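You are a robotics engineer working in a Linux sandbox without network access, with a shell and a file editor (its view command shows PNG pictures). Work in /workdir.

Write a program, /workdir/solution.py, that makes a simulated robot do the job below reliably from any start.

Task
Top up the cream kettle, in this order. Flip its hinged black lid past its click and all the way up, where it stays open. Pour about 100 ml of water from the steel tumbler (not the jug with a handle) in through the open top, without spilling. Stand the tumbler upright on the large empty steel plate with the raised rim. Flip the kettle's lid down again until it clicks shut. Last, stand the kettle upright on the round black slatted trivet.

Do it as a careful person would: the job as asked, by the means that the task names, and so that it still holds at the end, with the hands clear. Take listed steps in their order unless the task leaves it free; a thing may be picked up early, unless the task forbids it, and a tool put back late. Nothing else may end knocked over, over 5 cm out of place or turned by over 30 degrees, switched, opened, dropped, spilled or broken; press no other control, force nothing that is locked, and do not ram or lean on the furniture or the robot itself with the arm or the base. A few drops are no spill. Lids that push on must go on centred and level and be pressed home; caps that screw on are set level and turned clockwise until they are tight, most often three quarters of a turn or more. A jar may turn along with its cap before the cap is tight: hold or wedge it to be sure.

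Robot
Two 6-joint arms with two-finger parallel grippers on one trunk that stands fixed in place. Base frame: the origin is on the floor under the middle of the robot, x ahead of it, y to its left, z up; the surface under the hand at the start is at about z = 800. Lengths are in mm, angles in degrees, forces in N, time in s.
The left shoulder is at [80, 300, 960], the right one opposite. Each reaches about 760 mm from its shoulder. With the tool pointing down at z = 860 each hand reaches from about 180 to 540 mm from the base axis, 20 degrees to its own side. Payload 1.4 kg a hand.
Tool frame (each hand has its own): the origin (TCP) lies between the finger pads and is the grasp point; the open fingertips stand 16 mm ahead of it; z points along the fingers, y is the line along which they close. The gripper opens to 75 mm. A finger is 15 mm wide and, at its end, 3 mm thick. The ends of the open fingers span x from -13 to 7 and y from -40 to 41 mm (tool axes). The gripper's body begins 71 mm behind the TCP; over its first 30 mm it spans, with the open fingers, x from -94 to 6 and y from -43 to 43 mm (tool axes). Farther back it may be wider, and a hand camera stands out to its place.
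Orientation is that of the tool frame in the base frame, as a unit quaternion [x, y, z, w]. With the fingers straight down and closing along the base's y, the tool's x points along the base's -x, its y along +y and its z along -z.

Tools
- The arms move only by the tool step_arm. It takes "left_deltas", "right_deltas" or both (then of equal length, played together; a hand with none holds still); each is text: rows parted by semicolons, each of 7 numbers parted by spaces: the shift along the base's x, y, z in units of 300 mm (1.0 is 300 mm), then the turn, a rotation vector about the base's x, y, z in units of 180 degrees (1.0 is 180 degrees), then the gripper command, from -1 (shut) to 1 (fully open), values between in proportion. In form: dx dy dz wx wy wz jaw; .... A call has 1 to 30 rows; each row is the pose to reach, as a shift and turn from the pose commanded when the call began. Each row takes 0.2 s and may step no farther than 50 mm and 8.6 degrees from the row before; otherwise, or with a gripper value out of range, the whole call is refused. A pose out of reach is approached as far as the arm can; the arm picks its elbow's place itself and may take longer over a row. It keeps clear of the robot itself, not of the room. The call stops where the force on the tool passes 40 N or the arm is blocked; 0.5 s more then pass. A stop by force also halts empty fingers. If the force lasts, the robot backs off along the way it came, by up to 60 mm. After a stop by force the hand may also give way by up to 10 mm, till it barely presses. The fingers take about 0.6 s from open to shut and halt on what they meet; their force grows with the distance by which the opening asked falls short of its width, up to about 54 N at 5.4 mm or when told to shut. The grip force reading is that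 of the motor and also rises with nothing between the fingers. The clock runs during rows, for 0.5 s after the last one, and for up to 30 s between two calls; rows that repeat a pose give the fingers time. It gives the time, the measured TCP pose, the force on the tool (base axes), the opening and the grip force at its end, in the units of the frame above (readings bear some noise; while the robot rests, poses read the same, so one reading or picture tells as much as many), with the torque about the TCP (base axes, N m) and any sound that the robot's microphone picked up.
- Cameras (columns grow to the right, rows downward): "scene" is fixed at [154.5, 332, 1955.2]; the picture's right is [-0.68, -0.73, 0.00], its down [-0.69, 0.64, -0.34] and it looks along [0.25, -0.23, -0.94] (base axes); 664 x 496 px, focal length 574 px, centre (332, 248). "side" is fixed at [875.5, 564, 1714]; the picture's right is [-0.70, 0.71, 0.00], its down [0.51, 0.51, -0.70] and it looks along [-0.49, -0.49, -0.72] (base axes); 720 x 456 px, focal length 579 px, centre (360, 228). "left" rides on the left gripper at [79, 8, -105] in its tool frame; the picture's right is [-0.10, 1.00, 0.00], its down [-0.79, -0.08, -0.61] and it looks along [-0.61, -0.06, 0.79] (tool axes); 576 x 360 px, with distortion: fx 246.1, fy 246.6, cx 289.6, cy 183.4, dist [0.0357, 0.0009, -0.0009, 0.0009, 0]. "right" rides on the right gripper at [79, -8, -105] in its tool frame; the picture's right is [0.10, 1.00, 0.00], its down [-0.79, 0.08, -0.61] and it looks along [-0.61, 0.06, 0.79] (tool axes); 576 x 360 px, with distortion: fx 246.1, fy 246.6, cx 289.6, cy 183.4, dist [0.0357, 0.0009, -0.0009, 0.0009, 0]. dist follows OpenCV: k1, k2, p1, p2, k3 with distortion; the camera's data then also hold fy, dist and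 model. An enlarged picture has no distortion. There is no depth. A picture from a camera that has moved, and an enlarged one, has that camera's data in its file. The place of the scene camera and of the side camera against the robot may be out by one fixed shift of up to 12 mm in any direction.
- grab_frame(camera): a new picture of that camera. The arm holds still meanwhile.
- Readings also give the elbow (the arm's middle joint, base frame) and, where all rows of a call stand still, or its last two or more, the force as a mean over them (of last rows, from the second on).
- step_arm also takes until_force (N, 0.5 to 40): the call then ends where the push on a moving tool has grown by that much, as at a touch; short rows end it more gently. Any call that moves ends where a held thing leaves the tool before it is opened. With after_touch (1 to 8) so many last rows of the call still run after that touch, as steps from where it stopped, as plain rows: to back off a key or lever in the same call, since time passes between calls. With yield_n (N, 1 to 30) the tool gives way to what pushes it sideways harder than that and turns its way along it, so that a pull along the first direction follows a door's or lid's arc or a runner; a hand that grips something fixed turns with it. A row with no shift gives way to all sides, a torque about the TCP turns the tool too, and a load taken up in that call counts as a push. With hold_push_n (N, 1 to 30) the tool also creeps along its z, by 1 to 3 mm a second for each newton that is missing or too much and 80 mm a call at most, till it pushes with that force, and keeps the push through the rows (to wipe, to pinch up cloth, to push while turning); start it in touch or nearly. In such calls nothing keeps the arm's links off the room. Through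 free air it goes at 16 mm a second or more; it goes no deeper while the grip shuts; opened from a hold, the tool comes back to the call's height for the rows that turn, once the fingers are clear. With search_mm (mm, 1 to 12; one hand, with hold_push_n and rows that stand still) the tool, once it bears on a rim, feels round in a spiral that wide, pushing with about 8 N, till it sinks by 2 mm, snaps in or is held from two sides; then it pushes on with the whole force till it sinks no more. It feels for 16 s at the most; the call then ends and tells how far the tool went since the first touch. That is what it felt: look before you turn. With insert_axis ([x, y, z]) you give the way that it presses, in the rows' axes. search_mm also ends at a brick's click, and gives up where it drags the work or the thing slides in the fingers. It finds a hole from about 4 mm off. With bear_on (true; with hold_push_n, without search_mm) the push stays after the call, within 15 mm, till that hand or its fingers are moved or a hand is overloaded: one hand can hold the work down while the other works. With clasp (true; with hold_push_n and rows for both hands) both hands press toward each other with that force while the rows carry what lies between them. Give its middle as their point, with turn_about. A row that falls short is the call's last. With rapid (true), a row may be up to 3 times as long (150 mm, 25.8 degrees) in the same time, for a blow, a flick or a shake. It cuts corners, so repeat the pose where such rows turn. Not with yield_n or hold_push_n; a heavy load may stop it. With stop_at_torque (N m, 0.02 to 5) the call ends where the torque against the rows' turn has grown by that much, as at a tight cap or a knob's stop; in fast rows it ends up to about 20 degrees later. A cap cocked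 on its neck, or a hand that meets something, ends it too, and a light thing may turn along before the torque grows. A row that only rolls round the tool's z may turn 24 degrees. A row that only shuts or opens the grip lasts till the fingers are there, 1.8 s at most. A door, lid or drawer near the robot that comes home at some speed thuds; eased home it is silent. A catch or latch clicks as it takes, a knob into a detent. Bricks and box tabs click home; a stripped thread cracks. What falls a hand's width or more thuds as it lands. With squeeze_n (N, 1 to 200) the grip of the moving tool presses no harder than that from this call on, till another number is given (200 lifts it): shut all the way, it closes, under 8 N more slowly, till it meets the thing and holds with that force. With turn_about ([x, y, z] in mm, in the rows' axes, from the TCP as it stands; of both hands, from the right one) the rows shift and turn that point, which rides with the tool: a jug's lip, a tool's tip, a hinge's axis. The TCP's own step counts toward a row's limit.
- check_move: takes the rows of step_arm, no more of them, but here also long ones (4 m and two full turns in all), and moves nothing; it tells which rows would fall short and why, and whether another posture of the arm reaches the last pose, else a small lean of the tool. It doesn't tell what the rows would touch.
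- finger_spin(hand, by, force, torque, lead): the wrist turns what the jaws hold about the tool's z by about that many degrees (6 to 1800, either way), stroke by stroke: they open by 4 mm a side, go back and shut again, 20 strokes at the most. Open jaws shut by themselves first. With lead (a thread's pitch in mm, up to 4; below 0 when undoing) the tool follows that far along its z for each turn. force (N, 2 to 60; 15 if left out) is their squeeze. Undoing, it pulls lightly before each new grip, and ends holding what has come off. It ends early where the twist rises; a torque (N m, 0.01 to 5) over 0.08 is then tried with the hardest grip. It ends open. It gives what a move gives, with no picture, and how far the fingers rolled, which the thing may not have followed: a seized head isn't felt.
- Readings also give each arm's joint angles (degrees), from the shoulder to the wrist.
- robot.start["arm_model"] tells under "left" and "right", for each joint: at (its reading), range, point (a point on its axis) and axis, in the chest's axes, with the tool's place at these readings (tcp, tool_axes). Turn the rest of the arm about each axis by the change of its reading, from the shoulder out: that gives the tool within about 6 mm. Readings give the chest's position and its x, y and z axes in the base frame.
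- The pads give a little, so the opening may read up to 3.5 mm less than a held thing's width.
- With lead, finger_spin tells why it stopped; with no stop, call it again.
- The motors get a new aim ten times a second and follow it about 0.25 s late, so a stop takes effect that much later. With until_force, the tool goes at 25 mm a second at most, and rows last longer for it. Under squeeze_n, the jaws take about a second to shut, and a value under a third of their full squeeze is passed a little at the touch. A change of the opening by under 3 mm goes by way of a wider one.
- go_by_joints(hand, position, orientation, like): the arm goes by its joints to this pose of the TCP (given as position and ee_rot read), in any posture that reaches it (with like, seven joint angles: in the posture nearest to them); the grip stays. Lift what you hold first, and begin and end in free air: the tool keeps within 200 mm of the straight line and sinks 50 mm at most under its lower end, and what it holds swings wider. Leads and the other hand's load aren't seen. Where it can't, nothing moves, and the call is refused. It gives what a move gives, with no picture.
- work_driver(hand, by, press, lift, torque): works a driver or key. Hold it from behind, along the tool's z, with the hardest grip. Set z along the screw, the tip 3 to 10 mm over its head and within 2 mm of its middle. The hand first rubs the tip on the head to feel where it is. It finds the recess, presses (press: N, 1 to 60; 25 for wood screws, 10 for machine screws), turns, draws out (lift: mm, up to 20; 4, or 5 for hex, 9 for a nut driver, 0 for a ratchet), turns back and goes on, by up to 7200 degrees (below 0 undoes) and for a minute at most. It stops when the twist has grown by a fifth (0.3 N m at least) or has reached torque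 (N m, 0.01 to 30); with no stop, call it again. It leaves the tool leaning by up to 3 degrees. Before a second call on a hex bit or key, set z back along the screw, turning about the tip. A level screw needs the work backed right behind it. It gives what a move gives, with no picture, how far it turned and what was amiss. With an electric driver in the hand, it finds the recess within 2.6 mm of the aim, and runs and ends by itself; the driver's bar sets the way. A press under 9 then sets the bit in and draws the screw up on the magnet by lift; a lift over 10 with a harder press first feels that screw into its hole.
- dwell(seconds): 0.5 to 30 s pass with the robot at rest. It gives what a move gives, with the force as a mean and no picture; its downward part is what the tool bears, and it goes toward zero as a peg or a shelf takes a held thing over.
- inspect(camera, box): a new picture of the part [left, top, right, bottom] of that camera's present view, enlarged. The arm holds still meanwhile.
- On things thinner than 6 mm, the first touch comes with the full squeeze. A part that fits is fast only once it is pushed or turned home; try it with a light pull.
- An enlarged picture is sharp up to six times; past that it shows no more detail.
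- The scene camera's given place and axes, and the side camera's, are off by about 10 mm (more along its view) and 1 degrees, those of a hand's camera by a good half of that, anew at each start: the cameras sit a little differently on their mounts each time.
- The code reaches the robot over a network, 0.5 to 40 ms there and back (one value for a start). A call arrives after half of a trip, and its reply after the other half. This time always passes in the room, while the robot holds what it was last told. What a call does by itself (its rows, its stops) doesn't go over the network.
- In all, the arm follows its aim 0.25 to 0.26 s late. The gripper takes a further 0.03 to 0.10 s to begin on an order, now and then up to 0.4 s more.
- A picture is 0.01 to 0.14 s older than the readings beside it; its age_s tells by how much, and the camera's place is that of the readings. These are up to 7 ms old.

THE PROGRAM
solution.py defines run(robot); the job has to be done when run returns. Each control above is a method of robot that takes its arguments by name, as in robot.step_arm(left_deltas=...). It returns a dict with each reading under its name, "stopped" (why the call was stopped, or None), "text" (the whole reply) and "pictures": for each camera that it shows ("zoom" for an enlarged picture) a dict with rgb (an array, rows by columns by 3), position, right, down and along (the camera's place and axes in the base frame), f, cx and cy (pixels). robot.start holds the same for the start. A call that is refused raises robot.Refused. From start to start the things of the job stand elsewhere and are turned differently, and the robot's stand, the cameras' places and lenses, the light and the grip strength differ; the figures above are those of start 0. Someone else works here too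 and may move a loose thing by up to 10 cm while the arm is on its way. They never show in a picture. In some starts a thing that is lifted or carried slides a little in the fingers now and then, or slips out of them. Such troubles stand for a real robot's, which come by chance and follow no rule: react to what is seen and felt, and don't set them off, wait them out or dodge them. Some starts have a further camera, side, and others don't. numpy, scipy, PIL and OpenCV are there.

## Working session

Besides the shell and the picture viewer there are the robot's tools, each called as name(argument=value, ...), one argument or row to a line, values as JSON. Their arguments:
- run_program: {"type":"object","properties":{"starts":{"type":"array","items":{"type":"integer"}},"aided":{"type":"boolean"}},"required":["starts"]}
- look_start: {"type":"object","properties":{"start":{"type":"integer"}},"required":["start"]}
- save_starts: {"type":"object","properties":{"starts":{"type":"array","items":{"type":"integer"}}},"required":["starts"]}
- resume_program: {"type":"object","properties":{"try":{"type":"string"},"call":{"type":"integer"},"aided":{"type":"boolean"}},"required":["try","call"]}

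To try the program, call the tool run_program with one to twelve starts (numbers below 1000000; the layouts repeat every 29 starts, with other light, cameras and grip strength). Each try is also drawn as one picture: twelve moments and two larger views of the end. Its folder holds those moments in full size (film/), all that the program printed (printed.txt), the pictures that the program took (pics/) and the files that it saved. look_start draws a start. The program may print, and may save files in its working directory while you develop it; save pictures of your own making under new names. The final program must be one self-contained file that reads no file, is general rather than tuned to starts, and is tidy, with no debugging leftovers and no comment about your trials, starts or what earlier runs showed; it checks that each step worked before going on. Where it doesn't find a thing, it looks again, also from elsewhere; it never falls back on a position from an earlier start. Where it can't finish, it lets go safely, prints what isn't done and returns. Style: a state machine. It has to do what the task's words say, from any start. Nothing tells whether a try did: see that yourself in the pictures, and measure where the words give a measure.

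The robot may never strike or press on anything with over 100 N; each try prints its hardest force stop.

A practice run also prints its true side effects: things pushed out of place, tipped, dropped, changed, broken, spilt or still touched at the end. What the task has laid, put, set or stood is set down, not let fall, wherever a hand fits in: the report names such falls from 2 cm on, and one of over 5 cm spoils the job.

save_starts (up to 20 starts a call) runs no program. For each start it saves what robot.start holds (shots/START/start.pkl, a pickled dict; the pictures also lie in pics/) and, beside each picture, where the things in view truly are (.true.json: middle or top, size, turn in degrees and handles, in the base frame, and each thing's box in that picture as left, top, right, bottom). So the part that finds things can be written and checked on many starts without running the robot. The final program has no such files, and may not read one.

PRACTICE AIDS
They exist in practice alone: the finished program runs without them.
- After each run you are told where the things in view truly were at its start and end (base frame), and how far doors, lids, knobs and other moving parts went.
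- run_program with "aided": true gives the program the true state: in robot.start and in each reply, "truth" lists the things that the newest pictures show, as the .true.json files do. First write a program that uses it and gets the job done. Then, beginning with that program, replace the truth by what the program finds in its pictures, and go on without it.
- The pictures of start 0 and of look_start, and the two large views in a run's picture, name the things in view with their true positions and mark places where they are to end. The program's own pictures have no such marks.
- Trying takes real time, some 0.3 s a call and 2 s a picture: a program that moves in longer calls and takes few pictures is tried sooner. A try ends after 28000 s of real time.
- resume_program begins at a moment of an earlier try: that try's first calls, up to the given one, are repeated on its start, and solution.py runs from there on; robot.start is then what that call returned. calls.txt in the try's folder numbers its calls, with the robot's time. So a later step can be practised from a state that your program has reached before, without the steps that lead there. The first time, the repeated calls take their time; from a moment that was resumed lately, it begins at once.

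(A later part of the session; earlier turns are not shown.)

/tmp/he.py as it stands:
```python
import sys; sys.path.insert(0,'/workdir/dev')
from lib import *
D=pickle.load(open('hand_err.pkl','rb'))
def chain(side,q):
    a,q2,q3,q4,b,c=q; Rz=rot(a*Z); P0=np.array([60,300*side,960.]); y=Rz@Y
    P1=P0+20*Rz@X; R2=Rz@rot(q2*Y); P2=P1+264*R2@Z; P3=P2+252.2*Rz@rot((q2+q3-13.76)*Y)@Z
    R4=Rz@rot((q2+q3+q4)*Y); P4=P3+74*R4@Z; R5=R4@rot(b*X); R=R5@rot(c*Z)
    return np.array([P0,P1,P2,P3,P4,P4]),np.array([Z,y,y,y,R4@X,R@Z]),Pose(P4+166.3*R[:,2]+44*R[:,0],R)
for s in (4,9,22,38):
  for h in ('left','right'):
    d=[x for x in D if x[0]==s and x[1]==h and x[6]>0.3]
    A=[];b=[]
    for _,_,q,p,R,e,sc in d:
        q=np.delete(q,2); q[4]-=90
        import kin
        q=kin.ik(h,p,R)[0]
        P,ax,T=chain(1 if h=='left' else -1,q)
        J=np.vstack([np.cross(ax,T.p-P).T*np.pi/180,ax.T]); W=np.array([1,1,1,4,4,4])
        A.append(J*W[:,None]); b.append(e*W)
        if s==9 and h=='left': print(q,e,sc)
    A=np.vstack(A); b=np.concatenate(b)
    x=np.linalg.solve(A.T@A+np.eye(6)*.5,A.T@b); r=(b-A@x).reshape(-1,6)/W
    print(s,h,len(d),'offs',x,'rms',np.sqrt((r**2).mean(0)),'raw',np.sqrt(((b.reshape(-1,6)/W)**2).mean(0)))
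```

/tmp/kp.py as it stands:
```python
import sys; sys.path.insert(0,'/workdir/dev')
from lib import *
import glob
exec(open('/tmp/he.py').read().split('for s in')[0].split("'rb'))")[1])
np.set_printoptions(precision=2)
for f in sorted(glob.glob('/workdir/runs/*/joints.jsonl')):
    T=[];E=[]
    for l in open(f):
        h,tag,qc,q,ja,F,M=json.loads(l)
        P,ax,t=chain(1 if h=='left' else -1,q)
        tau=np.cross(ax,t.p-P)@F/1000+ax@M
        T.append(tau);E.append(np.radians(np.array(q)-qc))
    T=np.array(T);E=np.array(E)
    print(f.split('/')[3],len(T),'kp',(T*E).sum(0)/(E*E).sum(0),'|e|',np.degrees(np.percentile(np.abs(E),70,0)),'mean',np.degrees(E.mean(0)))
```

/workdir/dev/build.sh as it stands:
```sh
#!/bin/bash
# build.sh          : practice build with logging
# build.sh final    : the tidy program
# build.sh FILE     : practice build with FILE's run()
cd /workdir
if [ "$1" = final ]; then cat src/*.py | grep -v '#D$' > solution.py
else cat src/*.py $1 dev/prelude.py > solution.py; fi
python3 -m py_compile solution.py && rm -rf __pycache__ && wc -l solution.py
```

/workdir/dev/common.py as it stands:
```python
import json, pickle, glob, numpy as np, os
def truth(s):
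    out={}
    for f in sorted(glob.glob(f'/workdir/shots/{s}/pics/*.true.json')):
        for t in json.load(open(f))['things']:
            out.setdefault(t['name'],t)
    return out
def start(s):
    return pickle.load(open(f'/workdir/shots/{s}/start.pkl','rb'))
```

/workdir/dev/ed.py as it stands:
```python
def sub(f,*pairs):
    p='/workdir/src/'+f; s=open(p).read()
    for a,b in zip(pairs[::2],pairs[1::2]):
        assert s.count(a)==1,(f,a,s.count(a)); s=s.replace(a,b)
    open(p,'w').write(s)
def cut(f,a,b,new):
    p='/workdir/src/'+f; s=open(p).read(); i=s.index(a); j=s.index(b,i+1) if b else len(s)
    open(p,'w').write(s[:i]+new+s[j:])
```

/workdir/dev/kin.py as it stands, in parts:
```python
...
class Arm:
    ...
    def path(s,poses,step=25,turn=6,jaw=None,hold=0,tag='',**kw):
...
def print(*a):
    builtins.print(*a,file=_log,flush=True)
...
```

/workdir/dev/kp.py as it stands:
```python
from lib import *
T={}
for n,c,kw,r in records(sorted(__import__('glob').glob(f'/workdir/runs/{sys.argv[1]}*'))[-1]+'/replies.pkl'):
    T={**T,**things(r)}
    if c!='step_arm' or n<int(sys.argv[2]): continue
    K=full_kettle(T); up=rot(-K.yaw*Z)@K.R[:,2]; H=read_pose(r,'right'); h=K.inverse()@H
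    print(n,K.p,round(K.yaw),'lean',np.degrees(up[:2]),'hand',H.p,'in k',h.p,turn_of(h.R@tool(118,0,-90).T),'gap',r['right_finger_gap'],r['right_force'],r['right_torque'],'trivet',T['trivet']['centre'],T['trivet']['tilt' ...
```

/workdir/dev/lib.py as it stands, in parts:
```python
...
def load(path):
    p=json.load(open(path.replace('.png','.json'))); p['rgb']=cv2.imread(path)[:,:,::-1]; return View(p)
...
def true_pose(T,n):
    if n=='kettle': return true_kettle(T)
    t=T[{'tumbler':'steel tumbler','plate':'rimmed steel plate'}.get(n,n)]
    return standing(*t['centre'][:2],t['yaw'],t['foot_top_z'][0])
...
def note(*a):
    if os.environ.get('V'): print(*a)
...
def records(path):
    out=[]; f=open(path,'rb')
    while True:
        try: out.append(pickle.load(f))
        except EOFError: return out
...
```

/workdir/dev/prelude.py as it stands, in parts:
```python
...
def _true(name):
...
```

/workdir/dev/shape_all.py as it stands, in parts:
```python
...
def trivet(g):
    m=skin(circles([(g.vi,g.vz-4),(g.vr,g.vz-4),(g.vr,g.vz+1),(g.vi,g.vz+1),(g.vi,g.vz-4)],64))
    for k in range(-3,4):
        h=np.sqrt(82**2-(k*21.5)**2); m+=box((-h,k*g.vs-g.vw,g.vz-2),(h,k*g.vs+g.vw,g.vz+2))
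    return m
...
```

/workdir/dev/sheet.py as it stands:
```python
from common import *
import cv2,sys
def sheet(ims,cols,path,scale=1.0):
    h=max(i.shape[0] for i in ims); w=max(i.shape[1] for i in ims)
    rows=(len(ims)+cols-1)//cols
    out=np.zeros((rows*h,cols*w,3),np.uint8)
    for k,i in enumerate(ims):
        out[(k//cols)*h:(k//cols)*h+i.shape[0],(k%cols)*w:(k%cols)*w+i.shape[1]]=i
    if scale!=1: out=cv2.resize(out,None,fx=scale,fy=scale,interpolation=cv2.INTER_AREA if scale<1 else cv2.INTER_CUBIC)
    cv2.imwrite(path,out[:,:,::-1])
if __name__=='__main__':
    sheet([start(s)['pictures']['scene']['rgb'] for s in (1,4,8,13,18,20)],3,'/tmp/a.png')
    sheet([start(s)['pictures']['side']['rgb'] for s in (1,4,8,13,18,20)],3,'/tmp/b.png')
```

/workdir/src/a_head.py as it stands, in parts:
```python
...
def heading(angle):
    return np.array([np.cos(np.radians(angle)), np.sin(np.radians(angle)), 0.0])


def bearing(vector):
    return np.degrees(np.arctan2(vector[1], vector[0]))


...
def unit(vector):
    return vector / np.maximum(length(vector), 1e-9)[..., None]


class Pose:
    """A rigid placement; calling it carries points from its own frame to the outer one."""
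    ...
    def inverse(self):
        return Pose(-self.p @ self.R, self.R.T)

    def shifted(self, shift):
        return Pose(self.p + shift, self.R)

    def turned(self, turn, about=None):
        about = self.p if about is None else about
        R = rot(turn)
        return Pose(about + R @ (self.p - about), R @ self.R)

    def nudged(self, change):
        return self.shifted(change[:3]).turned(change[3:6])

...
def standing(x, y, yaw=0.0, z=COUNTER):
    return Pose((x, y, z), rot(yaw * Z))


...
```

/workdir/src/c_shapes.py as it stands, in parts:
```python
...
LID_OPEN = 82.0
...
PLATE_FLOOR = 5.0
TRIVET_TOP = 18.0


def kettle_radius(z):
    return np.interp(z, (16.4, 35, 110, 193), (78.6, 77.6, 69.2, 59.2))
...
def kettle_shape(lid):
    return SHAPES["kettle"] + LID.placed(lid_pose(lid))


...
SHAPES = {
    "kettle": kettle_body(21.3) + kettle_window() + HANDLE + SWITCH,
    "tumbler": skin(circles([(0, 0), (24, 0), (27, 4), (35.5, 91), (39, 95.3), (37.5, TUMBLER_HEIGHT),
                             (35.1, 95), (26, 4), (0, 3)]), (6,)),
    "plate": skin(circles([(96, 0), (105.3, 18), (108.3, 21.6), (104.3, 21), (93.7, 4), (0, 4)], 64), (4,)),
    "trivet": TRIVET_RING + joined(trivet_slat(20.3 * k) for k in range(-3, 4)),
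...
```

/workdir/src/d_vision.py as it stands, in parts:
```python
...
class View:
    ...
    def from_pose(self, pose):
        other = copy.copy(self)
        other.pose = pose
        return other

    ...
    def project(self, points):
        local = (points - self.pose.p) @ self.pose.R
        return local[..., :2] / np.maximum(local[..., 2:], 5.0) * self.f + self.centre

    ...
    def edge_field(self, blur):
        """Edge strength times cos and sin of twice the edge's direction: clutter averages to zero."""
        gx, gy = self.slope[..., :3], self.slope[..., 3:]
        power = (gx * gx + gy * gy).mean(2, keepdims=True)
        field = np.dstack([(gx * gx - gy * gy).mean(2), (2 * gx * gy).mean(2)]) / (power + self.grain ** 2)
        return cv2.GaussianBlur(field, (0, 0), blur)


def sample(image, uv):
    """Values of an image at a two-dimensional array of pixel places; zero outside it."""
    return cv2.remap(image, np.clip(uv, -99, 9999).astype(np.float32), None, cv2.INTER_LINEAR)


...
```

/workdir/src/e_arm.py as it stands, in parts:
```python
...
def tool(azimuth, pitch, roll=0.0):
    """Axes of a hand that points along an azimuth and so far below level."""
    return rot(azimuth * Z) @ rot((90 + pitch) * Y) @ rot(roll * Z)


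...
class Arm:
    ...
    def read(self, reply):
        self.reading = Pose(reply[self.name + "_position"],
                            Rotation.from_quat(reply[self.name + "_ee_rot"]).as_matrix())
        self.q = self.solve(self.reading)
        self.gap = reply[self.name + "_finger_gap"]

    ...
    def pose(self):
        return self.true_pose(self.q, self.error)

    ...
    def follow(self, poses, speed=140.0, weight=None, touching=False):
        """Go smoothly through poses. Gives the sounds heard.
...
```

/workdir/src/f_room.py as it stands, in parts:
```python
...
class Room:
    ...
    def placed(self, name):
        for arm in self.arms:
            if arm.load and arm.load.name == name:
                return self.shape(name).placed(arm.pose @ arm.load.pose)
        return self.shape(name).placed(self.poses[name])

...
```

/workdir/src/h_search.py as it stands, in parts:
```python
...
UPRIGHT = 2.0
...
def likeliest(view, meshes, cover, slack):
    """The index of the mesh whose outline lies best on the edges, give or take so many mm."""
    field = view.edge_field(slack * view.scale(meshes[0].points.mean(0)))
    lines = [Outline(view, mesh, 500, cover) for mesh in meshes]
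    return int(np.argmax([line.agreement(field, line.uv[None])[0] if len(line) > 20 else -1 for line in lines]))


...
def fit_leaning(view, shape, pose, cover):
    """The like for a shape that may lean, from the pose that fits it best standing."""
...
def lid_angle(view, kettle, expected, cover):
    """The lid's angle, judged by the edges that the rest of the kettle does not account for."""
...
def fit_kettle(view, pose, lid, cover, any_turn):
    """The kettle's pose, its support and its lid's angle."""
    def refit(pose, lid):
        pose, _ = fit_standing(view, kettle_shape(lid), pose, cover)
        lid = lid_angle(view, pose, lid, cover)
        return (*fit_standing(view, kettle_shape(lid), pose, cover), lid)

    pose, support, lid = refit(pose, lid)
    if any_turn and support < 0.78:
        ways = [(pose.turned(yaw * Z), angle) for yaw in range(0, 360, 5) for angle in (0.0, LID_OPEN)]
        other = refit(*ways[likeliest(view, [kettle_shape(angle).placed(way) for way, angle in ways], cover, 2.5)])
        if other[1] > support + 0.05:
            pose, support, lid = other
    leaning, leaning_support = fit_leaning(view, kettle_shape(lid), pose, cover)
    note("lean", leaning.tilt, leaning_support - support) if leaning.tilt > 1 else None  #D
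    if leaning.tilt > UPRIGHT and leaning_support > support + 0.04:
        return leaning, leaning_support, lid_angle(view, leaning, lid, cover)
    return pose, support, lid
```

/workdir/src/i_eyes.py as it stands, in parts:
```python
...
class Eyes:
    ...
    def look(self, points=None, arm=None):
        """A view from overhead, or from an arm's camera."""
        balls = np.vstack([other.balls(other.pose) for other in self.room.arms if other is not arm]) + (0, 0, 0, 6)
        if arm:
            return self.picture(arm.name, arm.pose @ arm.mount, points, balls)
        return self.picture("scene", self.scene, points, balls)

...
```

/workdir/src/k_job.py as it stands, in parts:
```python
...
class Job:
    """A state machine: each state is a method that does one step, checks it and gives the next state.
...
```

```bash
cd /workdir/dev; for s in 17 4; do awk '/===== take_kettle/{f=1} f' ../runs/026_start$s/log.txt | grep -vE "candidate|tumbler|plate" | sed -E 's/ +/ /g; s/^\[([0-9]+) [0-9]+s\]/\1/' | cut -c1-150 | sed -n 12,42p; echo; done
```

```text
172 gripped kettle [519. -39.6 800. -38.2 0. ] TRUE [522. -40.6 800. -36. 0. -0. ]
173 measure kettle [521.4 -41. 800. -36.1 0. ] lid 0.0 sup 0.82 share 0.89 TRUE [522. -40.6 800. -36. 0. -0. ]
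173 ===== carry_kettle
174 measure trivet [ 593. -303.6 800. -1.5 0. ] lid 0.0 sup 0.94 share 0.44 TRUE [ 593. -303. 800. -1. 0.]
174 miss [ 78.5 -248.1 18. ]
175 mv r [597. -83.5 979.1] e [-0.4 2.2 0. ] [0.4 2.5 1.2] F [-0.6 0.1 1.8] gap 24.6 w 0.0
176 mv r [597.1 -83.2 981. ] e [ 0. -0.1 2.4] [0.2 0.8 0.2] F [ 1.1 0. -3.5] gap 24.5 w 5.0
177 mv r [ 649.3 -360.5 997.4] e [-0.8 -0.7 0.8] [ 0.5 1. -0.5] F [-3. 1.4 0.1] gap 24.3 w 3.0
177 hop kettle [ 596.6 -287.9 820.3 -62.1 1.1] gap 24.3 TRUE [ 603.7 -285. 818. -61. 0. -0. ]
178 measure kettle [ 603.5 -285.2 818. -61.4 0. ] lid 0.0 sup 0.78 share 0.97 TRUE [ 603.7 -285. 818. -61. 0. -0. ]
179 measure trivet [ 593.3 -302.6 800. -0.7 0. ] lid 0.0 sup 0.74 share 0.11 TRUE [ 593. -303. 800. -2. 0.]
179 miss [-3.6 -4. 0. ]
180 mv r [ 649.2 -360.1 996.5] e [-0.9 -0.3 -0.1] [ 0.6 1. -0.3] F [-1.2 -0.1 0.6] gap 24.3 w 3.0
181 mv r [ 649.3 -360.1 996.6] e [-0. 0.4 -0.8] [-0. 0. 0.] F [-0.7 0.8 0. ] gap 60.5 w 
182 mv r [ 634.3 -384.3 989.2] e [ 1. -1.3 -7.5] [ 0.3 0.6 -0.5] F [ 4.7 0. -0.3] gap 60.5 w 
183 mv r [ 609.3 -415.3 999.9] e [0.1 2.1 3.1] [-0.2 -0.4 0.6] F [ 4. -1.6 -3.1] gap 60.5 w 
183 let go kettle [ 603.5 -285.2 818. -61.4 0. ] TRUE [ 604.6 -287.3 800. -61. 8. -0. ]
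183 ===== assess
184 mv r [ 244.5 -302.2 1084.6] e [-0.5 -2.2 4.6] [-0.4 0.1 0.2] F [-0.1 -2.8 -2.6] gap 60.5 w 
185 lean 1.7 0.13
185 measure kettle [ 607.6 -294.1 818. -61.1 0. ] lid 24.0 sup 0.29 share 1.0 TRUE [ 604.6 -287.3 800. -61. 8. -0. ]
187 lean 2.47 0.05
187 measure kettle [771.1 118.4 800.2 112.2 2.5] lid 0.0 sup 0.39 share 1.0 TRUE [ 604.6 -287.3 800. -61. 8. -0. ]
188 lean 8.43 0.39
188 measure kettle [ 604. -286.6 821. -61.3 8.4] lid 0.0 sup 0.83 share 1.0 TRUE [ 604.6 -287.3 800. -61. 8. -0. ]
191 measure trivet [ 593.2 -310. 800. -2.8 0. ] lid 0.0 sup 0.5 share 0.13 TRUE [ 593. -304. 784. -1. 8.]
191 carry cost 101.39 turn 0
191 ===== take_kettle
191 plan carry the kettle right 101 margin 13 clear 12
192 mv r [ 624. -435.6 985.4] e [-0.4 2.1 5.3] [-0.2 -0.2 -0.1] F [-3.4 2.9 1.9] gap 75.0 w 
193 lean 1.71 0.12

154 gripped kettle [488.2 -53.6 800. -40.5 0. ] TRUE [491. -54.7 800. -38. 0. -0. ]
155 measure kettle [490.7 -53.8 800. -37.9 0. ] lid 0.0 sup 0.84 share 0.88 TRUE [491. -54.7 800. -38. 0. -0. ]
155 ===== carry_kettle
156 measure trivet [ 559.4 -299.2 800. 95.1 0. ] lid 0.0 sup 0.9 share 0.44 TRUE [ 559. -300. 800. 95. 0.]
156 miss [ 75.6 -231.1 18. ]
157 mv r [ 565.8 -101.3 978.7] e [ 1. 1.6 -0.3] [0.8 2.2 0.4] F [-0.5 -0.4 0.7] gap 24.8 w 0.0
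158 mv r [ 565.9 -101.5 980.5] e [ 0.1 -0.6 2.1] [0.6 1.6 0.1] F [-2.5 -0.6 -3.2] gap 24.5 w 5.0
159 mv r [ 612.6 -361.9 995.9] e [-1. -2. -0.5] [ 0.9 1.3 -0.3] F [-0.8 -0.2 1.8] gap 23.2 w 3.0
159 hop kettle [ 561.6 -283.8 819.8 -63.9 1.6] gap 23.2 TRUE [ 565.2 -286. 814. -62. 2. -0. ]
160 lean 2.75 0.15
160 measure kettle [ 564.1 -284.4 818.3 -62.2 2.8] lid 0.0 sup 0.81 share 0.96 TRUE [ 565.2 -286. 814. -62. 2. -0. ]
161 measure trivet [ 560. -301.9 800. 95.7 0. ] lid 0.0 sup 0.85 share 0.08 TRUE [ 559. -301. 797. 95. 2.]
161 miss [ 2.3 -0.5 -0.3]
162 mv r [ 614.1 -362.9 994.3] e [ 0.5 -3. -2.2] [ 1.2 1.9 -0.9] F [-1.3 0.5 2.1] gap 23.2 w 0.0
163 mv r [ 614.6 -364.5 995.5] e [ 2. -2.6 -0.4] [ 0.4 0.6 -0.9] F [-0.3 -0.3 -6. ] gap 23.2 w 5.0
164 mv r [ 610.7 -354.9 998.9] e [-2.3 0. -0.4] [0.3 0.4 0.4] F [-1.9 -1. -4.3] gap 23.2 w 3.0
164 hop kettle [ 562.4 -284.1 818.3 -63.3 0.5] gap 23.2 TRUE [ 561.7 -287.1 818. -63. 1. -0. ]
165 measure kettle [ 563.2 -285.9 818. -63.9 0. ] lid 0.0 sup 0.75 share 0.91 TRUE [ 561.7 -287.1 818. -63. 1. -0. ]
167 measure kettle [ 563.3 -286. 818. -63.9 0. ] lid 0.0 sup 0.74 share 0.93 TRUE [ 561.7 -287.1 818. -63. 1. -0. ]
168 measure trivet [ 559.9 -300.7 800. 96. 0. ] lid 0.0 sup 0.92 share 0.1 TRUE [ 559. -301. 800. 95. 0.]
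168 miss [3.1 1.1 0. ]
169 mv r [ 610.7 -355.3 997.8] e [-2.3 -0.4 -1.5] [0.2 0.6 0.4] F [ 0.5 -0.8 0.5] gap 23.2 w 3.0
170 mv r [ 610.7 -356.6 997.9] e [-0. -1.7 -1. ] [-0.1 0.1 -0.2] F [-1.5 -1.3 -0.3] gap 60.1 w 
171 mv r [ 593.3 -380.2 996.5] e [ 0.4 -2. -2.5] [-0. 0.4 -0.3] F [ 3.3 -1.8 -2.3] gap 60.1 w 
172 mv r [ 566.2 -406.6 1001.1] e [-0. 4. 0.5] [ 0.2 -0.1 0.4] F [ 4.3 -1.2 -1.9] gap 60.1 w 
172 let go kettle [ 563.3 -286. 818. -63.9 0. ] TRUE [ 563.8 -289.9 801. -64. 7. -0. ]
172 ===== assess
173 mv r [ 246.3 -301.3 1082.7] e [ 1.3 -1.3 2.7] [-0.1 -0.1 0.1] F [-0.8 1.4 -5.4] gap 60.1 w 
174 measure kettle [ 565.5 -292.3 818. -62.6 0. ] lid 26.0 sup 0.37 share 1.0 TRUE [ 563.8 -289.9 801. -64. 7. -0. ]
176 lean 7.84 0.37
176 measure kettle [ 562.9 -287.5 820.6 -63.3 7.8] lid 0.0 sup 0.87 share 1.0 TRUE [ 563.8 -289.9 801. -64. 7. -0. ]
```

```bash
cd /workdir/dev; ./lg 026_start8 "=====|TROUB|water|levels" 120 | grep -v assess | sed -E 's/^\[([0-9]+) [0-9]+s\]/\1/; s/===== //' | tr '\n' ';'; echo; ./lg 026 "hop|levels" 150 | sed -E 's/^\[([0-9]+) [0-9]+s\]/\1/'
```

```text
## 026_start8;0 survey;15 calibrate;35 turn_kettle;53 turn_kettle;71 turn_kettle;89 open_lid;107 take_tumbler;108 levels [(65.0, 0.99), (12.5, 0.67), (43.5, 0.35), (26.5, 0.26)];108 water 65.0 0.99 163.75;119 pour;127 place_tumbler;138 check_pour;141 levels [(30.5, 0.96), (57.0, 0.76), (8.0, 0.63), (12.0, 0.15)];141 water 30.5 0.96 63.89;145 shut_lid;164 turn_kettle;182 shut_lid;190 TROUBLE the kettle is not between the fingers;190 recover;199 take_kettle;208 carry_kettle;228 turn_kettle;248 turn_kettle;266 take_kettle;275 carry_kettle;299 turn_kettle;320 turn_kettle;338 take_kettle;347 carry_kettle;371 finish;
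## 026_start1
72 levels [(65.0, 0.99), (22.0, 0.58), (10.5, 0.39), (48.0, 0.36)]
105 levels [(61.5, 0.82), (30.0, 0.77), (17.0, 0.28), (10.5, 0.17)]
141 hop kettle [ 584.1 -296. 823.1 -71.5 2.2] gap 24.8 TRUE [ 592.1 -300.2 818. -71. 0. -0. ]
## 026_start17
90 levels [(65.0, 1.0), (30.0, 0.43), (52.0, 0.38), (8.0, 0.24)]
123 levels [(30.0, 0.98), (69.5, 0.72), (20.0, 0.44), (44.0, 0.16)]
177 hop kettle [ 596.6 -287.9 820.3 -62.1 1.1] gap 24.3 TRUE [ 603.7 -285. 818. -61. 0. -0. ]
## 026_start26
74 levels [(63.0, 1.0), (33.5, 0.76), (89.5, -0.0), (78.0, -0.38)]
107 levels [(27.0, 1.0), (70.5, 0.68), (19.0, 0.58), (41.5, 0.23)]
180 hop kettle [ 493. -281. 819.1 -67.2 1.2] gap 24.6 TRUE [ 496.6 -283.5 818. -67. 0. -0. ]
## 026_start4
72 levels [(64.0, 1.0), (31.5, 0.42), (47.5, 0.27), (8.0, 0.1)]
105 levels [(30.0, 0.93), (65.0, 0.78), (16.5, 0.5), (9.0, -0.14)]
159 hop kettle [ 561.6 -283.8 819.8 -63.9 1.6] gap 23.2 TRUE [ 565.2 -286. 814. -62. 2. -0. ]
164 hop kettle [ 562.4 -284.1 818.3 -63.3 0.5] gap 23.2 TRUE [ 561.7 -287.1 818. -63. 1. -0. ]
## 026_start8
108 levels [(65.0, 0.99), (12.5, 0.67), (43.5, 0.35), (26.5, 0.26)]
141 levels [(30.5, 0.96), (57.0, 0.76), (8.0, 0.63), (12.0, 0.15)]
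212 hop kettle [ 473.2 -328.1 819.7 -76.9 0.8] gap 23.6 TRUE [ 477.3 -326.2 814. -76. 2. -0. ]
217 hop kettle [ 474.8 -331.2 817.6 -77.3 0.2] gap 23.6 TRUE [ 475.9 -330.7 818. -77. 0. -0. ]
279 hop kettle [ 476.4 -326.5 825.2 -66.2 5.5] gap 23.2 TRUE [ 484.5 -329.1 807. -70. 5. -0. ]
284 hop kettle [ 472.1 -324.7 822.2 -65.6 6. ] gap 23.2 TRUE [ 473.4 -324.6 807. -65. 6. -0. ]
289 hop kettle [ 474.3 -324.2 819.5 -66.2 6.7] gap 23.2 TRUE [ 475.2 -324.8 806. -66. 6. -0. ]
351 hop kettle [ 472.9 -318.3 828.1 -63.8 5.8] gap 24.0 TRUE [ 478.8 -325.8 811. -65. 4. -0. ]
356 hop kettle [ 472.4 -318.3 821.9 -64. 6.1] gap 24.0 TRUE [ 474.3 -317.4 808. -64. 6. -0. ]
361 hop kettle [ 470.1 -317.1 820.3 -64.2 6.6] gap 24.0 TRUE [ 470.3 -316.3 807. -64. 6. -0. ]
## 026_start9
91 levels [(65.0, 0.99), (25.0, 0.47), (8.0, 0.2), (48.5, 0.2)]
111 levels [(65.0, 0.94), (27.0, 0.46), (8.5, 0.19), (58.5, 0.18)]
145 levels [(30.0, 0.97), (68.0, 0.81), (25.0, 0.51), (20.0, 0.4)]
199 hop kettle [ 463.7 -251.9 821.4 -72.2 1.1] gap 24.1 TRUE [ 471.1 -251.2 816. -72. 1. -0. ]
```

```bash
cd /workdir/dev; sed -i "s/,r\['right_force'\],r\['right_torque'\]//" kp.py; ./py kp.py 026_start17 177 | head -6; ./py kp.py 026_start4 164 | head -5;  ./py kp.py 026_start26 180 | head -6; ./py kp.py 026_start8 217 | head -5; ./py kp.py 026_start8 361 | head -4; ./py kp.py 026_start9 199 | head -4
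```

```text
177 [ 603.7 -285.1  818.1] -61 lean [ 0.1 -0. ] hand [ 651.6 -356.2 1003.2] in k [ 85.    8.  185.3] [ 1.  -1.6 -1.8] gap 24.3 trivet [593.0, -303.0, 809.0] 0
180 [ 603.7 -285.1  818.1] -61 lean [ 0.1 -0. ] hand [ 651.5 -355.8 1002.3] in k [ 84.6   8.1 184.4] [ 1.1 -1.5 -1.7] gap 24.3 trivet [593.0, -303.0, 809.0] 0
181 [ 603.1 -285.8  818.4] -61 lean [ 2.1 -0.1] hand [ 651.6 -355.8 1002.4] in k [ 77.8   9.3 186.9] [ 1.  -3.6 -1.8] gap 60.5 trivet [593.0, -303.0, 809.0] 2
182 [ 604.6 -287.3  820.3] -61 lean [ 7.9 -1.1] hand [ 637.  -380.6  994.8] in k [ 72.4 -12.8 186.6] [-0.3 -9.1 -5.5] gap 60.5 trivet [593.0, -304.0, 809.0] 8
183 [ 604.6 -287.3  820.3] -61 lean [ 7.9 -1.1] hand [ 612.3 -412.2 1005.3] in k [ 86.7 -49.3 199.9] [  0.4 -10.1  -9.2] gap 60.5 trivet [593.0, -304.0, 809.0] 8
184 [ 604.6 -287.3  820.3] -61 lean [ 7.9 -1.1] hand [ 244.4 -306.5 1087.1] in k [-191.4 -320.4  249.2] [-26.6  86.  -75. ] gap 60.5 trivet [593.0, -304.0, 809.0] 8
164 [ 561.7 -287.1  819. ] -63 lean [-0.   0.7] hand [ 607.4 -357.4 1000.3] in k [ 83.3   7.1 181.4] [-0.4 -1.8 -3.7] gap 23.2 trivet [559.0, -301.0, 809.0] 0
169 [ 561.9 -287.8  818.8] -63 lean [-0.1  0.6] hand [ 607.4 -357.8  999.2] in k [ 83.2   7.2 180.4] [-0.6 -1.8 -3.6] gap 23.2 trivet [559.0, -301.0, 809.0] 0
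170 [ 561.8 -287.1  817.9] -63 lean [0.6 0. ] hand [ 607.4 -359.1  999.3] in k [ 82.9   8.2 182.3] [-1.1 -2.5 -3.9] gap 60.1 trivet [559.0, -301.0, 809.0] 0
171 [ 563.8 -289.9  819.6] -64 lean [7.4 0. ] hand [ 590.1 -382.7  997.8] in k [ 70.9 -18.  189. ] [-1.1 -9.4 -7.2] gap 60.1 trivet [560.0, -302.0, 809.0] 7
172 [ 563.8 -289.9  819.6] -64 lean [7.4 0. ] hand [ 563.1 -409.1 1002.3] in k [ 81.8 -53.9 194.9] [ -0.4  -9.5 -11.3] gap 60.1 trivet [560.0, -302.0, 809.0] 7
180 [ 496.6 -283.5  818. ] -67 lean [-0. -0.] hand [ 546.9 -361.4  993.1] in k [ 91.4  15.9 175.1] [-1.3  2.7 -2.9] gap 24.6 trivet [492.0, -299.0, 809.0] 0
183 [ 496.6 -283.5  818. ] -67 lean [-0. -0.] hand [ 546.7 -362.1  992.8] in k [ 92.   15.5 174.8] [-1.3  2.8 -3. ] gap 24.6 trivet [492.0, -299.0, 809.0] 0
184 [ 496.6 -283.5  818. ] -67 lean [-0. -0.] hand [ 546.8 -361.8  992.8] in k [ 91.7  15.7 174.8] [-1.3  2.8 -3. ] gap 59.6 trivet [492.0, -299.0, 809.0] 0
185 [ 496.6 -283.5  818. ] -67 lean [-0. -0.] hand [ 528.5 -384.   990.5] in k [105.   -9.8 172.5] [-1.3  2.6 -6. ] gap 59.6 trivet [492.0, -299.0, 809.0] 0
186 [ 496.6 -283.5  818. ] -67 lean [-0. -0.] hand [ 501.2 -415.1  993.9] in k [123.  -47.1 175.9] [ -1.8   3.1 -10.9] gap 59.6 trivet [492.0, -299.0, 809.0] 0
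187 [ 496.6 -283.5  818. ] -67 lean [-0. -0.] hand [ 245.2 -302.5 1082.5] in k [ -80.5 -238.8  264.6] [-36.6  92.8 -72.3] gap 59.6 trivet [492.0, -299.0, 809.0] 0
217 [ 476.  -330.7  818.1] -77 lean [ 0.1 -0. ] hand [ 495.1 -411.  1006.9] in k [ 82.3   1.2 188.9] [ 3.3 -7.2 -2.8] gap 23.6 trivet [470.0, -345.0, 809.0] 0
220 [ 475.9 -330.8  818.1] -77 lean [ 0.1 -0. ] hand [ 495.  -411.7 1006.3] in k [ 82.8   0.9 188.4] [ 3.2 -7.1 -2.7] gap 23.6 trivet [470.0, -345.0, 809.0] 0
221 [ 476.5 -330.9  818.7] -77 lean [1.7 0. ] hand [ 495.1 -411.9 1006.4] in k [ 77.4   0.4 190.1] [ 3.3 -8.7 -2.9] gap 59.6 trivet [470.0, -345.0, 809.0] 1
222 [ 477.2 -333.3  820. ] -77 lean [7.8 0.6] hand [ 472.4 -427.1 1006.1] in k [ 64.3 -27.  196.5] [  4.1 -15.1  -5.7] gap 59.6 trivet [470.0, -346.0, 809.0] 8
223 [ 477.2 -333.3  820. ] -77 lean [7.8 0.6] hand [ 440.4 -453.6 1007.7] in k [ 82.8 -64.1 200.2] [  4.2 -15.  -10.7] gap 59.6 trivet [470.0, -346.0, 809.0] 8
361 [ 470.3 -316.3  823.5] -64 lean [6.5 1.1] hand [ 526.6 -403.1 1000.2] in k [ 81.9   8.9 187.4] [ 2.6 -5.5 -5.3] gap 24.0 trivet [471.0, -346.0, 809.0] 5
363 [ 470.6 -318.1  822.3] -63 lean [5.1 0.5] hand [ 524.3 -400.2 1000.4] in k [ 81.2   9.3 186.2] [ 2.4 -5.3 -5.1] gap 24.0 trivet [471.0, -346.0, 809.0] 4
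364 [ 471.8 -316.7  819.2] -63 lean [ 2.5 -0.6] hand [ 524.  -401.2 1002.4] in k [ 90.9   9.3 187.3] [ 1.2 -2.1 -6. ] gap 60.0 trivet [471.0, -346.0, 809.0] 2
365 [ 470.6 -317.9  818.5] -63 lean [ 1.3 -0.1] hand [ 507.  -418.9  995.4] in k [102.5 -13.9 179.3] [ 0.8  0.2 -8.7] gap 60.0 trivet [471.0, -346.0, 809.0] 1
199 [ 471.1 -251.3  819.3] -72 lean [ 1.1 -0.6] hand [ 494.2 -339.1 1004.5] in k [ 87.   -3.4 186.9] [ 0.7 -2.   1.3] gap 24.1 trivet [462.0, -269.0, 809.0] 0
202 [ 469.5 -251.3  819.5] -71 lean [ 1.3 -0.1] hand [ 494.8 -338.1 1003.9] in k [ 86.2  -3.6 186.4] [ 1.  -2.2  1.2] gap 24.1 trivet [462.0, -269.0, 809.0] 0
203 [ 470.5 -251.3  818. ] -71 lean [-0. -0.] hand [ 494.5 -337.6 1004.1] in k [ 89.4  -4.8 186.1] [ 1.1 -0.9  1.3] gap 60.1 trivet [462.0, -269.0, 809.0] 0
204 [ 470.5 -251.3  818. ] -71 lean [-0. -0.] hand [ 478.2 -359.2 1005.8] in k [104.7 -27.2 187.8] [ 0.6 -0.5 -1.8] gap 60.1 trivet [462.0, -269.0, 809.0] 0
```

```bash
cd /workdir/dev; cat > /tmp/x.py <<'E'
def run(robot):
    job=Job(robot); R=job.arms[1]
    R.follow([R.pose.shifted(110*Z),R.park],180)
    t=_true("trivet")
    R.follow([Pose((t[0]-150,t[1],900),tool(0,58))],150)
    R.mount=R.first_reading.inverse() @ job.eyes.frames["right"].pose
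    job.eyes.look(standing(t[0],t[1])(SHAPES["trivet"].points),R)
E
./build.sh /tmp/x.py
```

```text
1877 solution.py
```

run_program(
  starts=[26,4],
  aided=true,
)

```text
start 26: the program ran to its end; ended at 6 s after 3 calls; force stops 0; side effects: none; picture: runs/027_start26/film.png
truly, at the start (base frame, mm): kettle lid middle [502.0, 4.0, 999.0], turned to -0.0 degrees (shut 0.0, open 82.0); steel tumbler middle [459.0, 152.0, 848.0], turned 168.0 degrees; kettle middle [474.0, 5.0, 898.0], turned 180.0 degrees; rimmed steel plate middle [484.0, 340.0, 811.0], turned -174.0 degrees; trivet middle [492.0, -299.0, 809.0], turned 5.0 degrees; kettle switch middle [450.0, 102.0, 822.0], turned to -0.0 degrees (shut 0.0, open 14.0); kitchen scale tare button middle [679.0, -320.0, 819.0], slid to -0.0 (shut 0.0, open 2.0); spoon middle [682.0, 295.0, 809.0], turned -88.0 degrees; noodle saucepan middle [749.0, 382.0, 846.0], turned -87.0 degrees; kitchen scale middle [765.0, -265.0, 809.0], turned -90.0 degrees; school tiffin box lid middle [735.0, 125.0, 852.0], turned -90.0 degrees; school tiffin box middle [735.0, 125.0, 828.0], turned -90.0 degrees; fork middle [798.0, 265.0, 811.0], turned -90.0 degrees; checked dish cloth middle [764.0, -57.0, 802.0], its own corners [[660.0, 45.0, 804.0], [662.0, -161.0, 801.0], [869.0, -157.0, 801.0], [865.0, 45.0, 801.0]], 100% lying open
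truly, at the end (base frame, mm): kettle lid middle [502.0, 4.0, 999.0], turned to -0.0 degrees (shut 0.0, open 82.0); steel tumbler middle [459.0, 152.0, 848.0], turned 168.0 degrees; kettle middle [474.0, 5.0, 898.0], turned 180.0 degrees; rimmed steel plate middle [484.0, 340.0, 811.0], turned -174.0 degrees; trivet middle [492.0, -299.0, 809.0], turned 5.0 degrees; kettle switch middle [450.0, 102.0, 822.0], turned to -0.0 degrees (shut 0.0, open 14.0); spoon middle [682.0, 295.0, 809.0], turned -88.0 degrees; kitchen scale tare button middle [679.0, -320.0, 819.0], slid to -0.0 (shut 0.0, open 2.0); noodle saucepan middle [749.0, 382.0, 846.0], turned -87.0 degrees; school tiffin box lid middle [735.0, 125.0, 852.0], turned -90.0 degrees; school tiffin box middle [735.0, 125.0, 828.0], turned -90.0 degrees; fork middle [798.0, 265.0, 811.0], turned -90.0 degrees; kitchen scale middle [765.0, -265.0, 809.0], turned -90.0 degrees
truly, parts that move: kettle lid turns from 0 (shut) to 82 (open) degrees: -0 at the start, -0 to -0 on the way, -0 at the end; kettle switch turns from 0 (shut) to 14 (open) degrees: -0 at the start, -0 to -0 on the way, -0 at the end; kitchen scale tare button slides from 0 (shut) to 2 (open) mm: -0 at the start, -0 to -0 on the way, -0 at the end

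start 4: the program ran to its end; ended at 6 s after 3 calls; force stops 0; side effects: none; picture: runs/027_start4/film.png
truly, at the start (base frame, mm): kettle lid middle [498.0, -42.0, 999.0], turned to -0.0 degrees (shut 0.0, open 82.0); steel tumbler middle [506.0, 196.0, 848.0], turned 99.0 degrees; kettle middle [526.0, -38.0, 898.0], turned 8.0 degrees; rimmed steel plate middle [547.0, 420.0, 811.0], turned -92.0 degrees; trivet middle [559.0, -300.0, 809.0], turned 95.0 degrees; kettle switch middle [564.0, -131.0, 822.0], turned to -0.0 degrees (shut 0.0, open 14.0); kitchen scale tare button middle [729.0, -320.0, 819.0], slid to -0.0 (shut 0.0, open 2.0); spoon middle [732.0, 295.0, 809.0], turned -88.0 degrees; noodle saucepan middle [799.0, 382.0, 846.0], turned -87.0 degrees; kitchen scale middle [815.0, -265.0, 809.0], turned -90.0 degrees; school tiffin box lid middle [785.0, 125.0, 852.0], turned -90.0 degrees; school tiffin box middle [785.0, 125.0, 828.0], turned -90.0 degrees
truly, at the end (base frame, mm): kettle lid middle [498.0, -42.0, 999.0], turned to -0.0 degrees (shut 0.0, open 82.0); steel tumbler middle [506.0, 196.0, 848.0], turned 99.0 degrees; kettle middle [526.0, -38.0, 898.0], turned 8.0 degrees; rimmed steel plate middle [547.0, 420.0, 811.0], turned -92.0 degrees; trivet middle [559.0, -300.0, 809.0], turned 95.0 degrees; kettle switch middle [564.0, -131.0, 822.0], turned to -0.0 degrees (shut 0.0, open 14.0); kitchen scale tare button middle [729.0, -320.0, 819.0], slid to -0.0 (shut 0.0, open 2.0); spoon middle [732.0, 295.0, 809.0], turned -88.0 degrees; kitchen scale middle [815.0, -265.0, 809.0], turned -90.0 degrees; noodle saucepan middle [799.0, 382.0, 846.0], turned -87.0 degrees; school tiffin box lid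 middle [785.0, 125.0, 852.0], turned -90.0 degrees; school tiffin box middle [785.0, 125.0, 828.0], turned -90.0 degrees
truly, parts that move: kettle lid turns from 0 (shut) to 82 (open) degrees: -0 at the start, -0 to -0 on the way, -0 at the end; kettle switch turns from 0 (shut) to 14 (open) degrees: -0 at the start, -0 to -0 on the way, -0 at the end; kitchen scale tare button slides from 0 (shut) to 2 (open) mm: -0 at the start, -0 to -0 on the way, -0 at the end
```

```bash
cd /workdir/dev; cat > /tmp/e.py <<'E'
from lib import *
import glob
ims=[(255*(cv2.imread(f)[:,:,::-1]/255.)**.5).astype(np.uint8) for f in sorted(glob.glob('/workdir/runs/027*/pics/*zoom*.png'))]
ims+=[cv2.imread(f'/workdir/runs/026_start{s}/f015_trivet0.png')[:,:,::-1] for s in (26,4)]
sheet(ims,2,'/tmp/a.png',1)
E
./py /tmp/e.py
```

```text
(no output)
```

View /tmp/a.png

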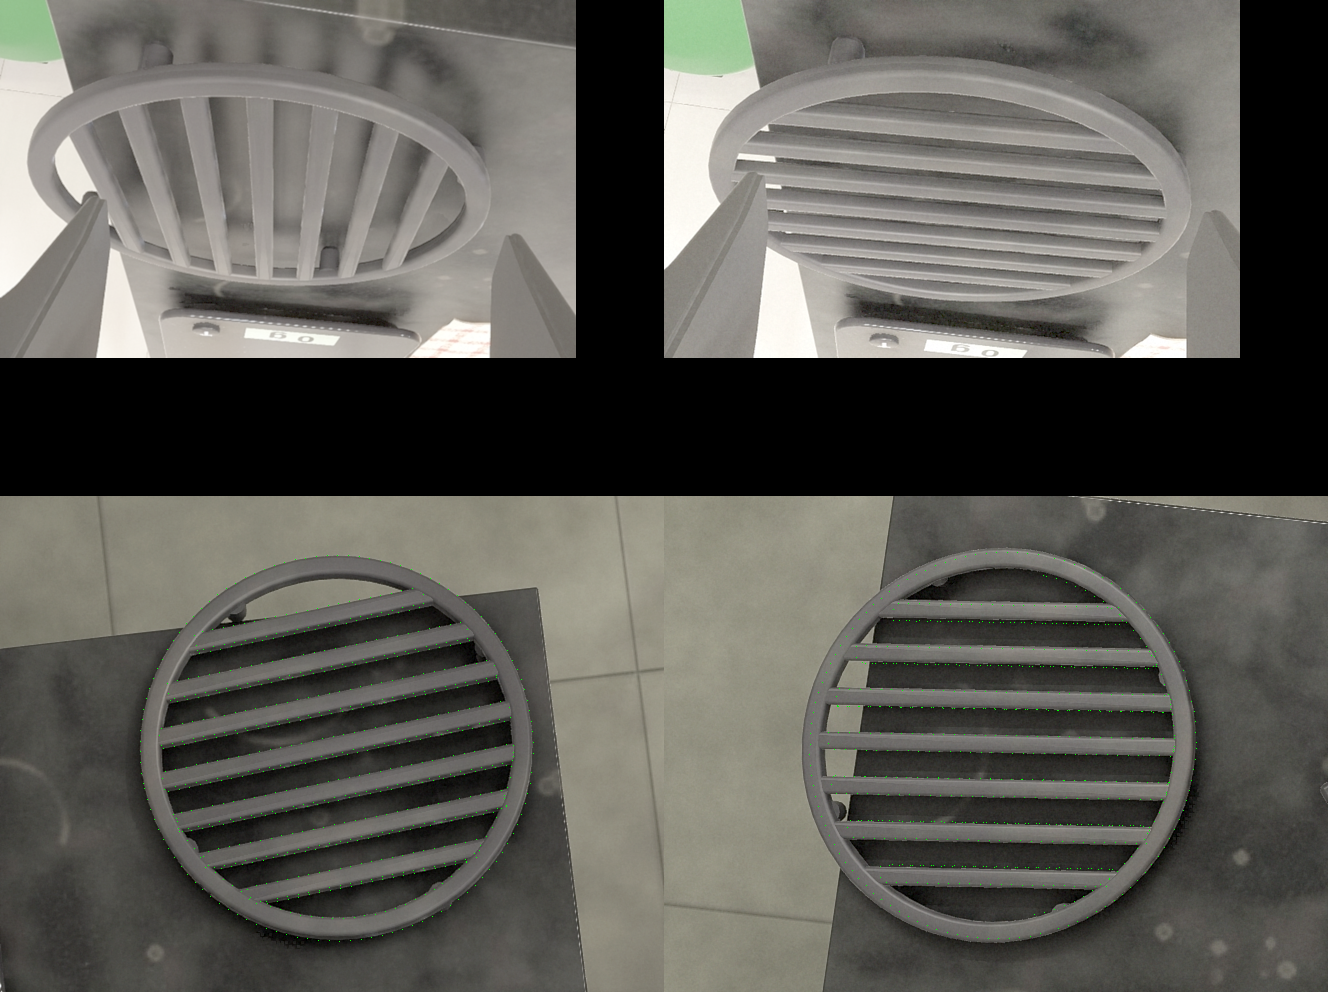

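```bash
cd /workdir/dev; cat > /tmp/p.py <<'E'
from ed import *
cut('h_search.py','    pose, support, lid = refit(pose, lid)','','''    best = refit(pose, lid)
    if any_turn and best[1] < 0.78:
        ways = [(best[0].turned(yaw * Z), angle) for yaw in range(0, 360, 5) for angle in (0.0, LID_OPEN)]
        other = refit(*ways[likeliest(view, [kettle_shape(angle).placed(way) for way, angle in ways], cover, 2.5)])
        if other[1] > best[1] + 0.05:
            best = other
    leaning, support = fit_leaning(view, kettle_shape(lid), best[0], cover)
    note("lean", leaning.tilt, support - best[1]) if leaning.tilt > 1 else None  #D
    if leaning.tilt > UPRIGHT and support > best[1] + 0.04:
        return leaning, support, lid_angle(view, leaning, lid, cover)
    return best


def hanging_feet(view, trivet):
    """The directions of those of the trivet's feet that stand on or beyond a straight edge of the counter."""
    feet, field = [heading(trivet.yaw + angle) for angle in TRIVET_FEET], view.edge_field(1.0)
    for outward in (-X, -Y, Y):
        foot, along = max(feet, key=lambda foot: foot @ outward), np.cross(Z, outward)
        insets = np.arange(45, TRIVET_FOOT_RADIUS * foot @ outward + 1, 0.5)[:, None, None] * outward
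        scores = []
        for side in (1, -1):
            uv = view.project(trivet.p + insets + np.arange(80, 125, 2)[:, None] * side * along)
            du, dv = unit(uv[0, -1] - uv[0, 0])
            scores.append((sample(field, uv) @ (dv * dv - du * du, -2 * du * dv)).mean(1).max())
        note("edge", outward, np.array(scores) * 100)  #D
        if max(scores) > 0.4:
            yield foot


''')
sub('c_shapes.py','TRIVET_TOP = 18.0\n','TRIVET_TOP = 18.0\nTRIVET_FEET = (20, 110, 200, 290)\nTRIVET_FOOT_RADIUS = 85.0\n')
E
./py /tmp/p.py; cat > /tmp/e.py <<'E'
from lib import *
import lib,glob,re
out=[]; lib.note=lambda *a: out.append(str(a[2].round()))
ims=[]
for d in sorted(glob.glob('/workdir/runs/0[12]*')):
    if not os.path.exists(d+'/log.txt'): continue
    L=open(d+'/log.txt').read(); m=re.search(r'survey \[([^\]]*)\]',L); t=re.search(r'\[(\d+) \d+s\]    trivet \[([^\]]*)\]',L); s=int(d.split('start')[1])
    if not(m and t) or s in [i[0] for i in ims]: continue
    x=np.array(m.group(1).split(),float); p=np.array(t.group(2).split(),float)
    pics=[q for q in sorted(glob.glob(d+'/pics/*.png')) if '/000_' not in q]; P={}
    for n,c,kw,r in records(d+'/replies.pkl'):
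        if c in('grab_frame','inspect') and pics: P[n]=pics.pop(0)
    v=load(P[int(t.group(1))]); v=v.from_pose(v.pose.nudged(x)); tv=standing(p[0],p[1],p[3]); out.clear()
    b=truth(s)['kitchen scale tare button']['centre']; F=np.array([85*heading(p[3]+a) for a in TRIVET_FEET])
    print(s,'foot beyond: front %.0f right %.0f'%(-F[:,0].min()-(p[0]-b[0]+289),-F[:,1].min()-(p[1]-b[1]+50)),[round(bearing(f)) for f in hanging_feet(v,tv)],*out)
    im=(255*(v.rgb/255.)**.6).astype(np.uint8)
    for u in v.project(tv.p+F): cv2.circle(im,tuple(map(int,u.round())),2,(0,255,0),-1)
    ims.append((s,im))
sheet([i[1] for i in ims if i[0] in (4,8,17,26)],2,'/tmp/a.png',.8)
for s in range(29):
    T=truth(s); tv=true_pose(T,'trivet'); b=T['kitchen scale tare button']['centre']; F=np.array([85*heading(tv.yaw+a) for a in TRIVET_FEET]); e=(-F[:,0].min()-(tv.p[0]-b[0]+289),-F[:,1].min()-(tv.p[1]-b[1]+50))
    if max(e)>-3: print(s,np.array(e),end='; ')
E
./py /tmp/e.py
```

```text
24 foot beyond: front -60 right -30 [] [2. 9.] [17.  3.] [9. 2.]
0 foot beyond: front -35 right -45 [] [3. 2.] [4. 1.] [2. 6.]
1 foot beyond: front -60 right -30 [] [23.  6.] [18.  2.] [1. 3.]
14 foot beyond: front -12 right -15 [] [-10.   2.] [ 4. -3.] [-3.  6.]
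20 foot beyond: front -61 right -30 [] [3. 4.] [7. 4.] [2. 3.]
28 foot beyond: front -47 right -46 [-162, 108] [-0. 66.] [9. 5.] [ 3. 47.]
8 foot beyond: front 2 right 7 [-165] [82.  9.] [29.  4.] [26.  6.]
17 foot beyond: front -72 right 14 [-71] [1. 3.] [84. 55.] [7. 1.]
26 foot beyond: front -25 right 5 [-65] [1. 3.] [84. 43.] [-0.  6.]
4 foot beyond: front -42 right 6 [-65] [1. 6.] [73. 56.] [5. 4.]
9 foot beyond: front 7 right -22 [-157] [36. 56.] [5. 2.] [1. 4.]
4 [-42.   7.]; 6 [-47.7   4.3]; 8 [2.1 7.1]; 9 [  6.2 -22.8]; 10 [-18.9   6.1]; 12 [-67.7   1.3]; 16 [-35.2   6.8]; 17 [-72.6  13.4]; 19 [-11.5  -2.5]; 26 [-25.   6.]; 27 [-33.8   2.2]; 
```

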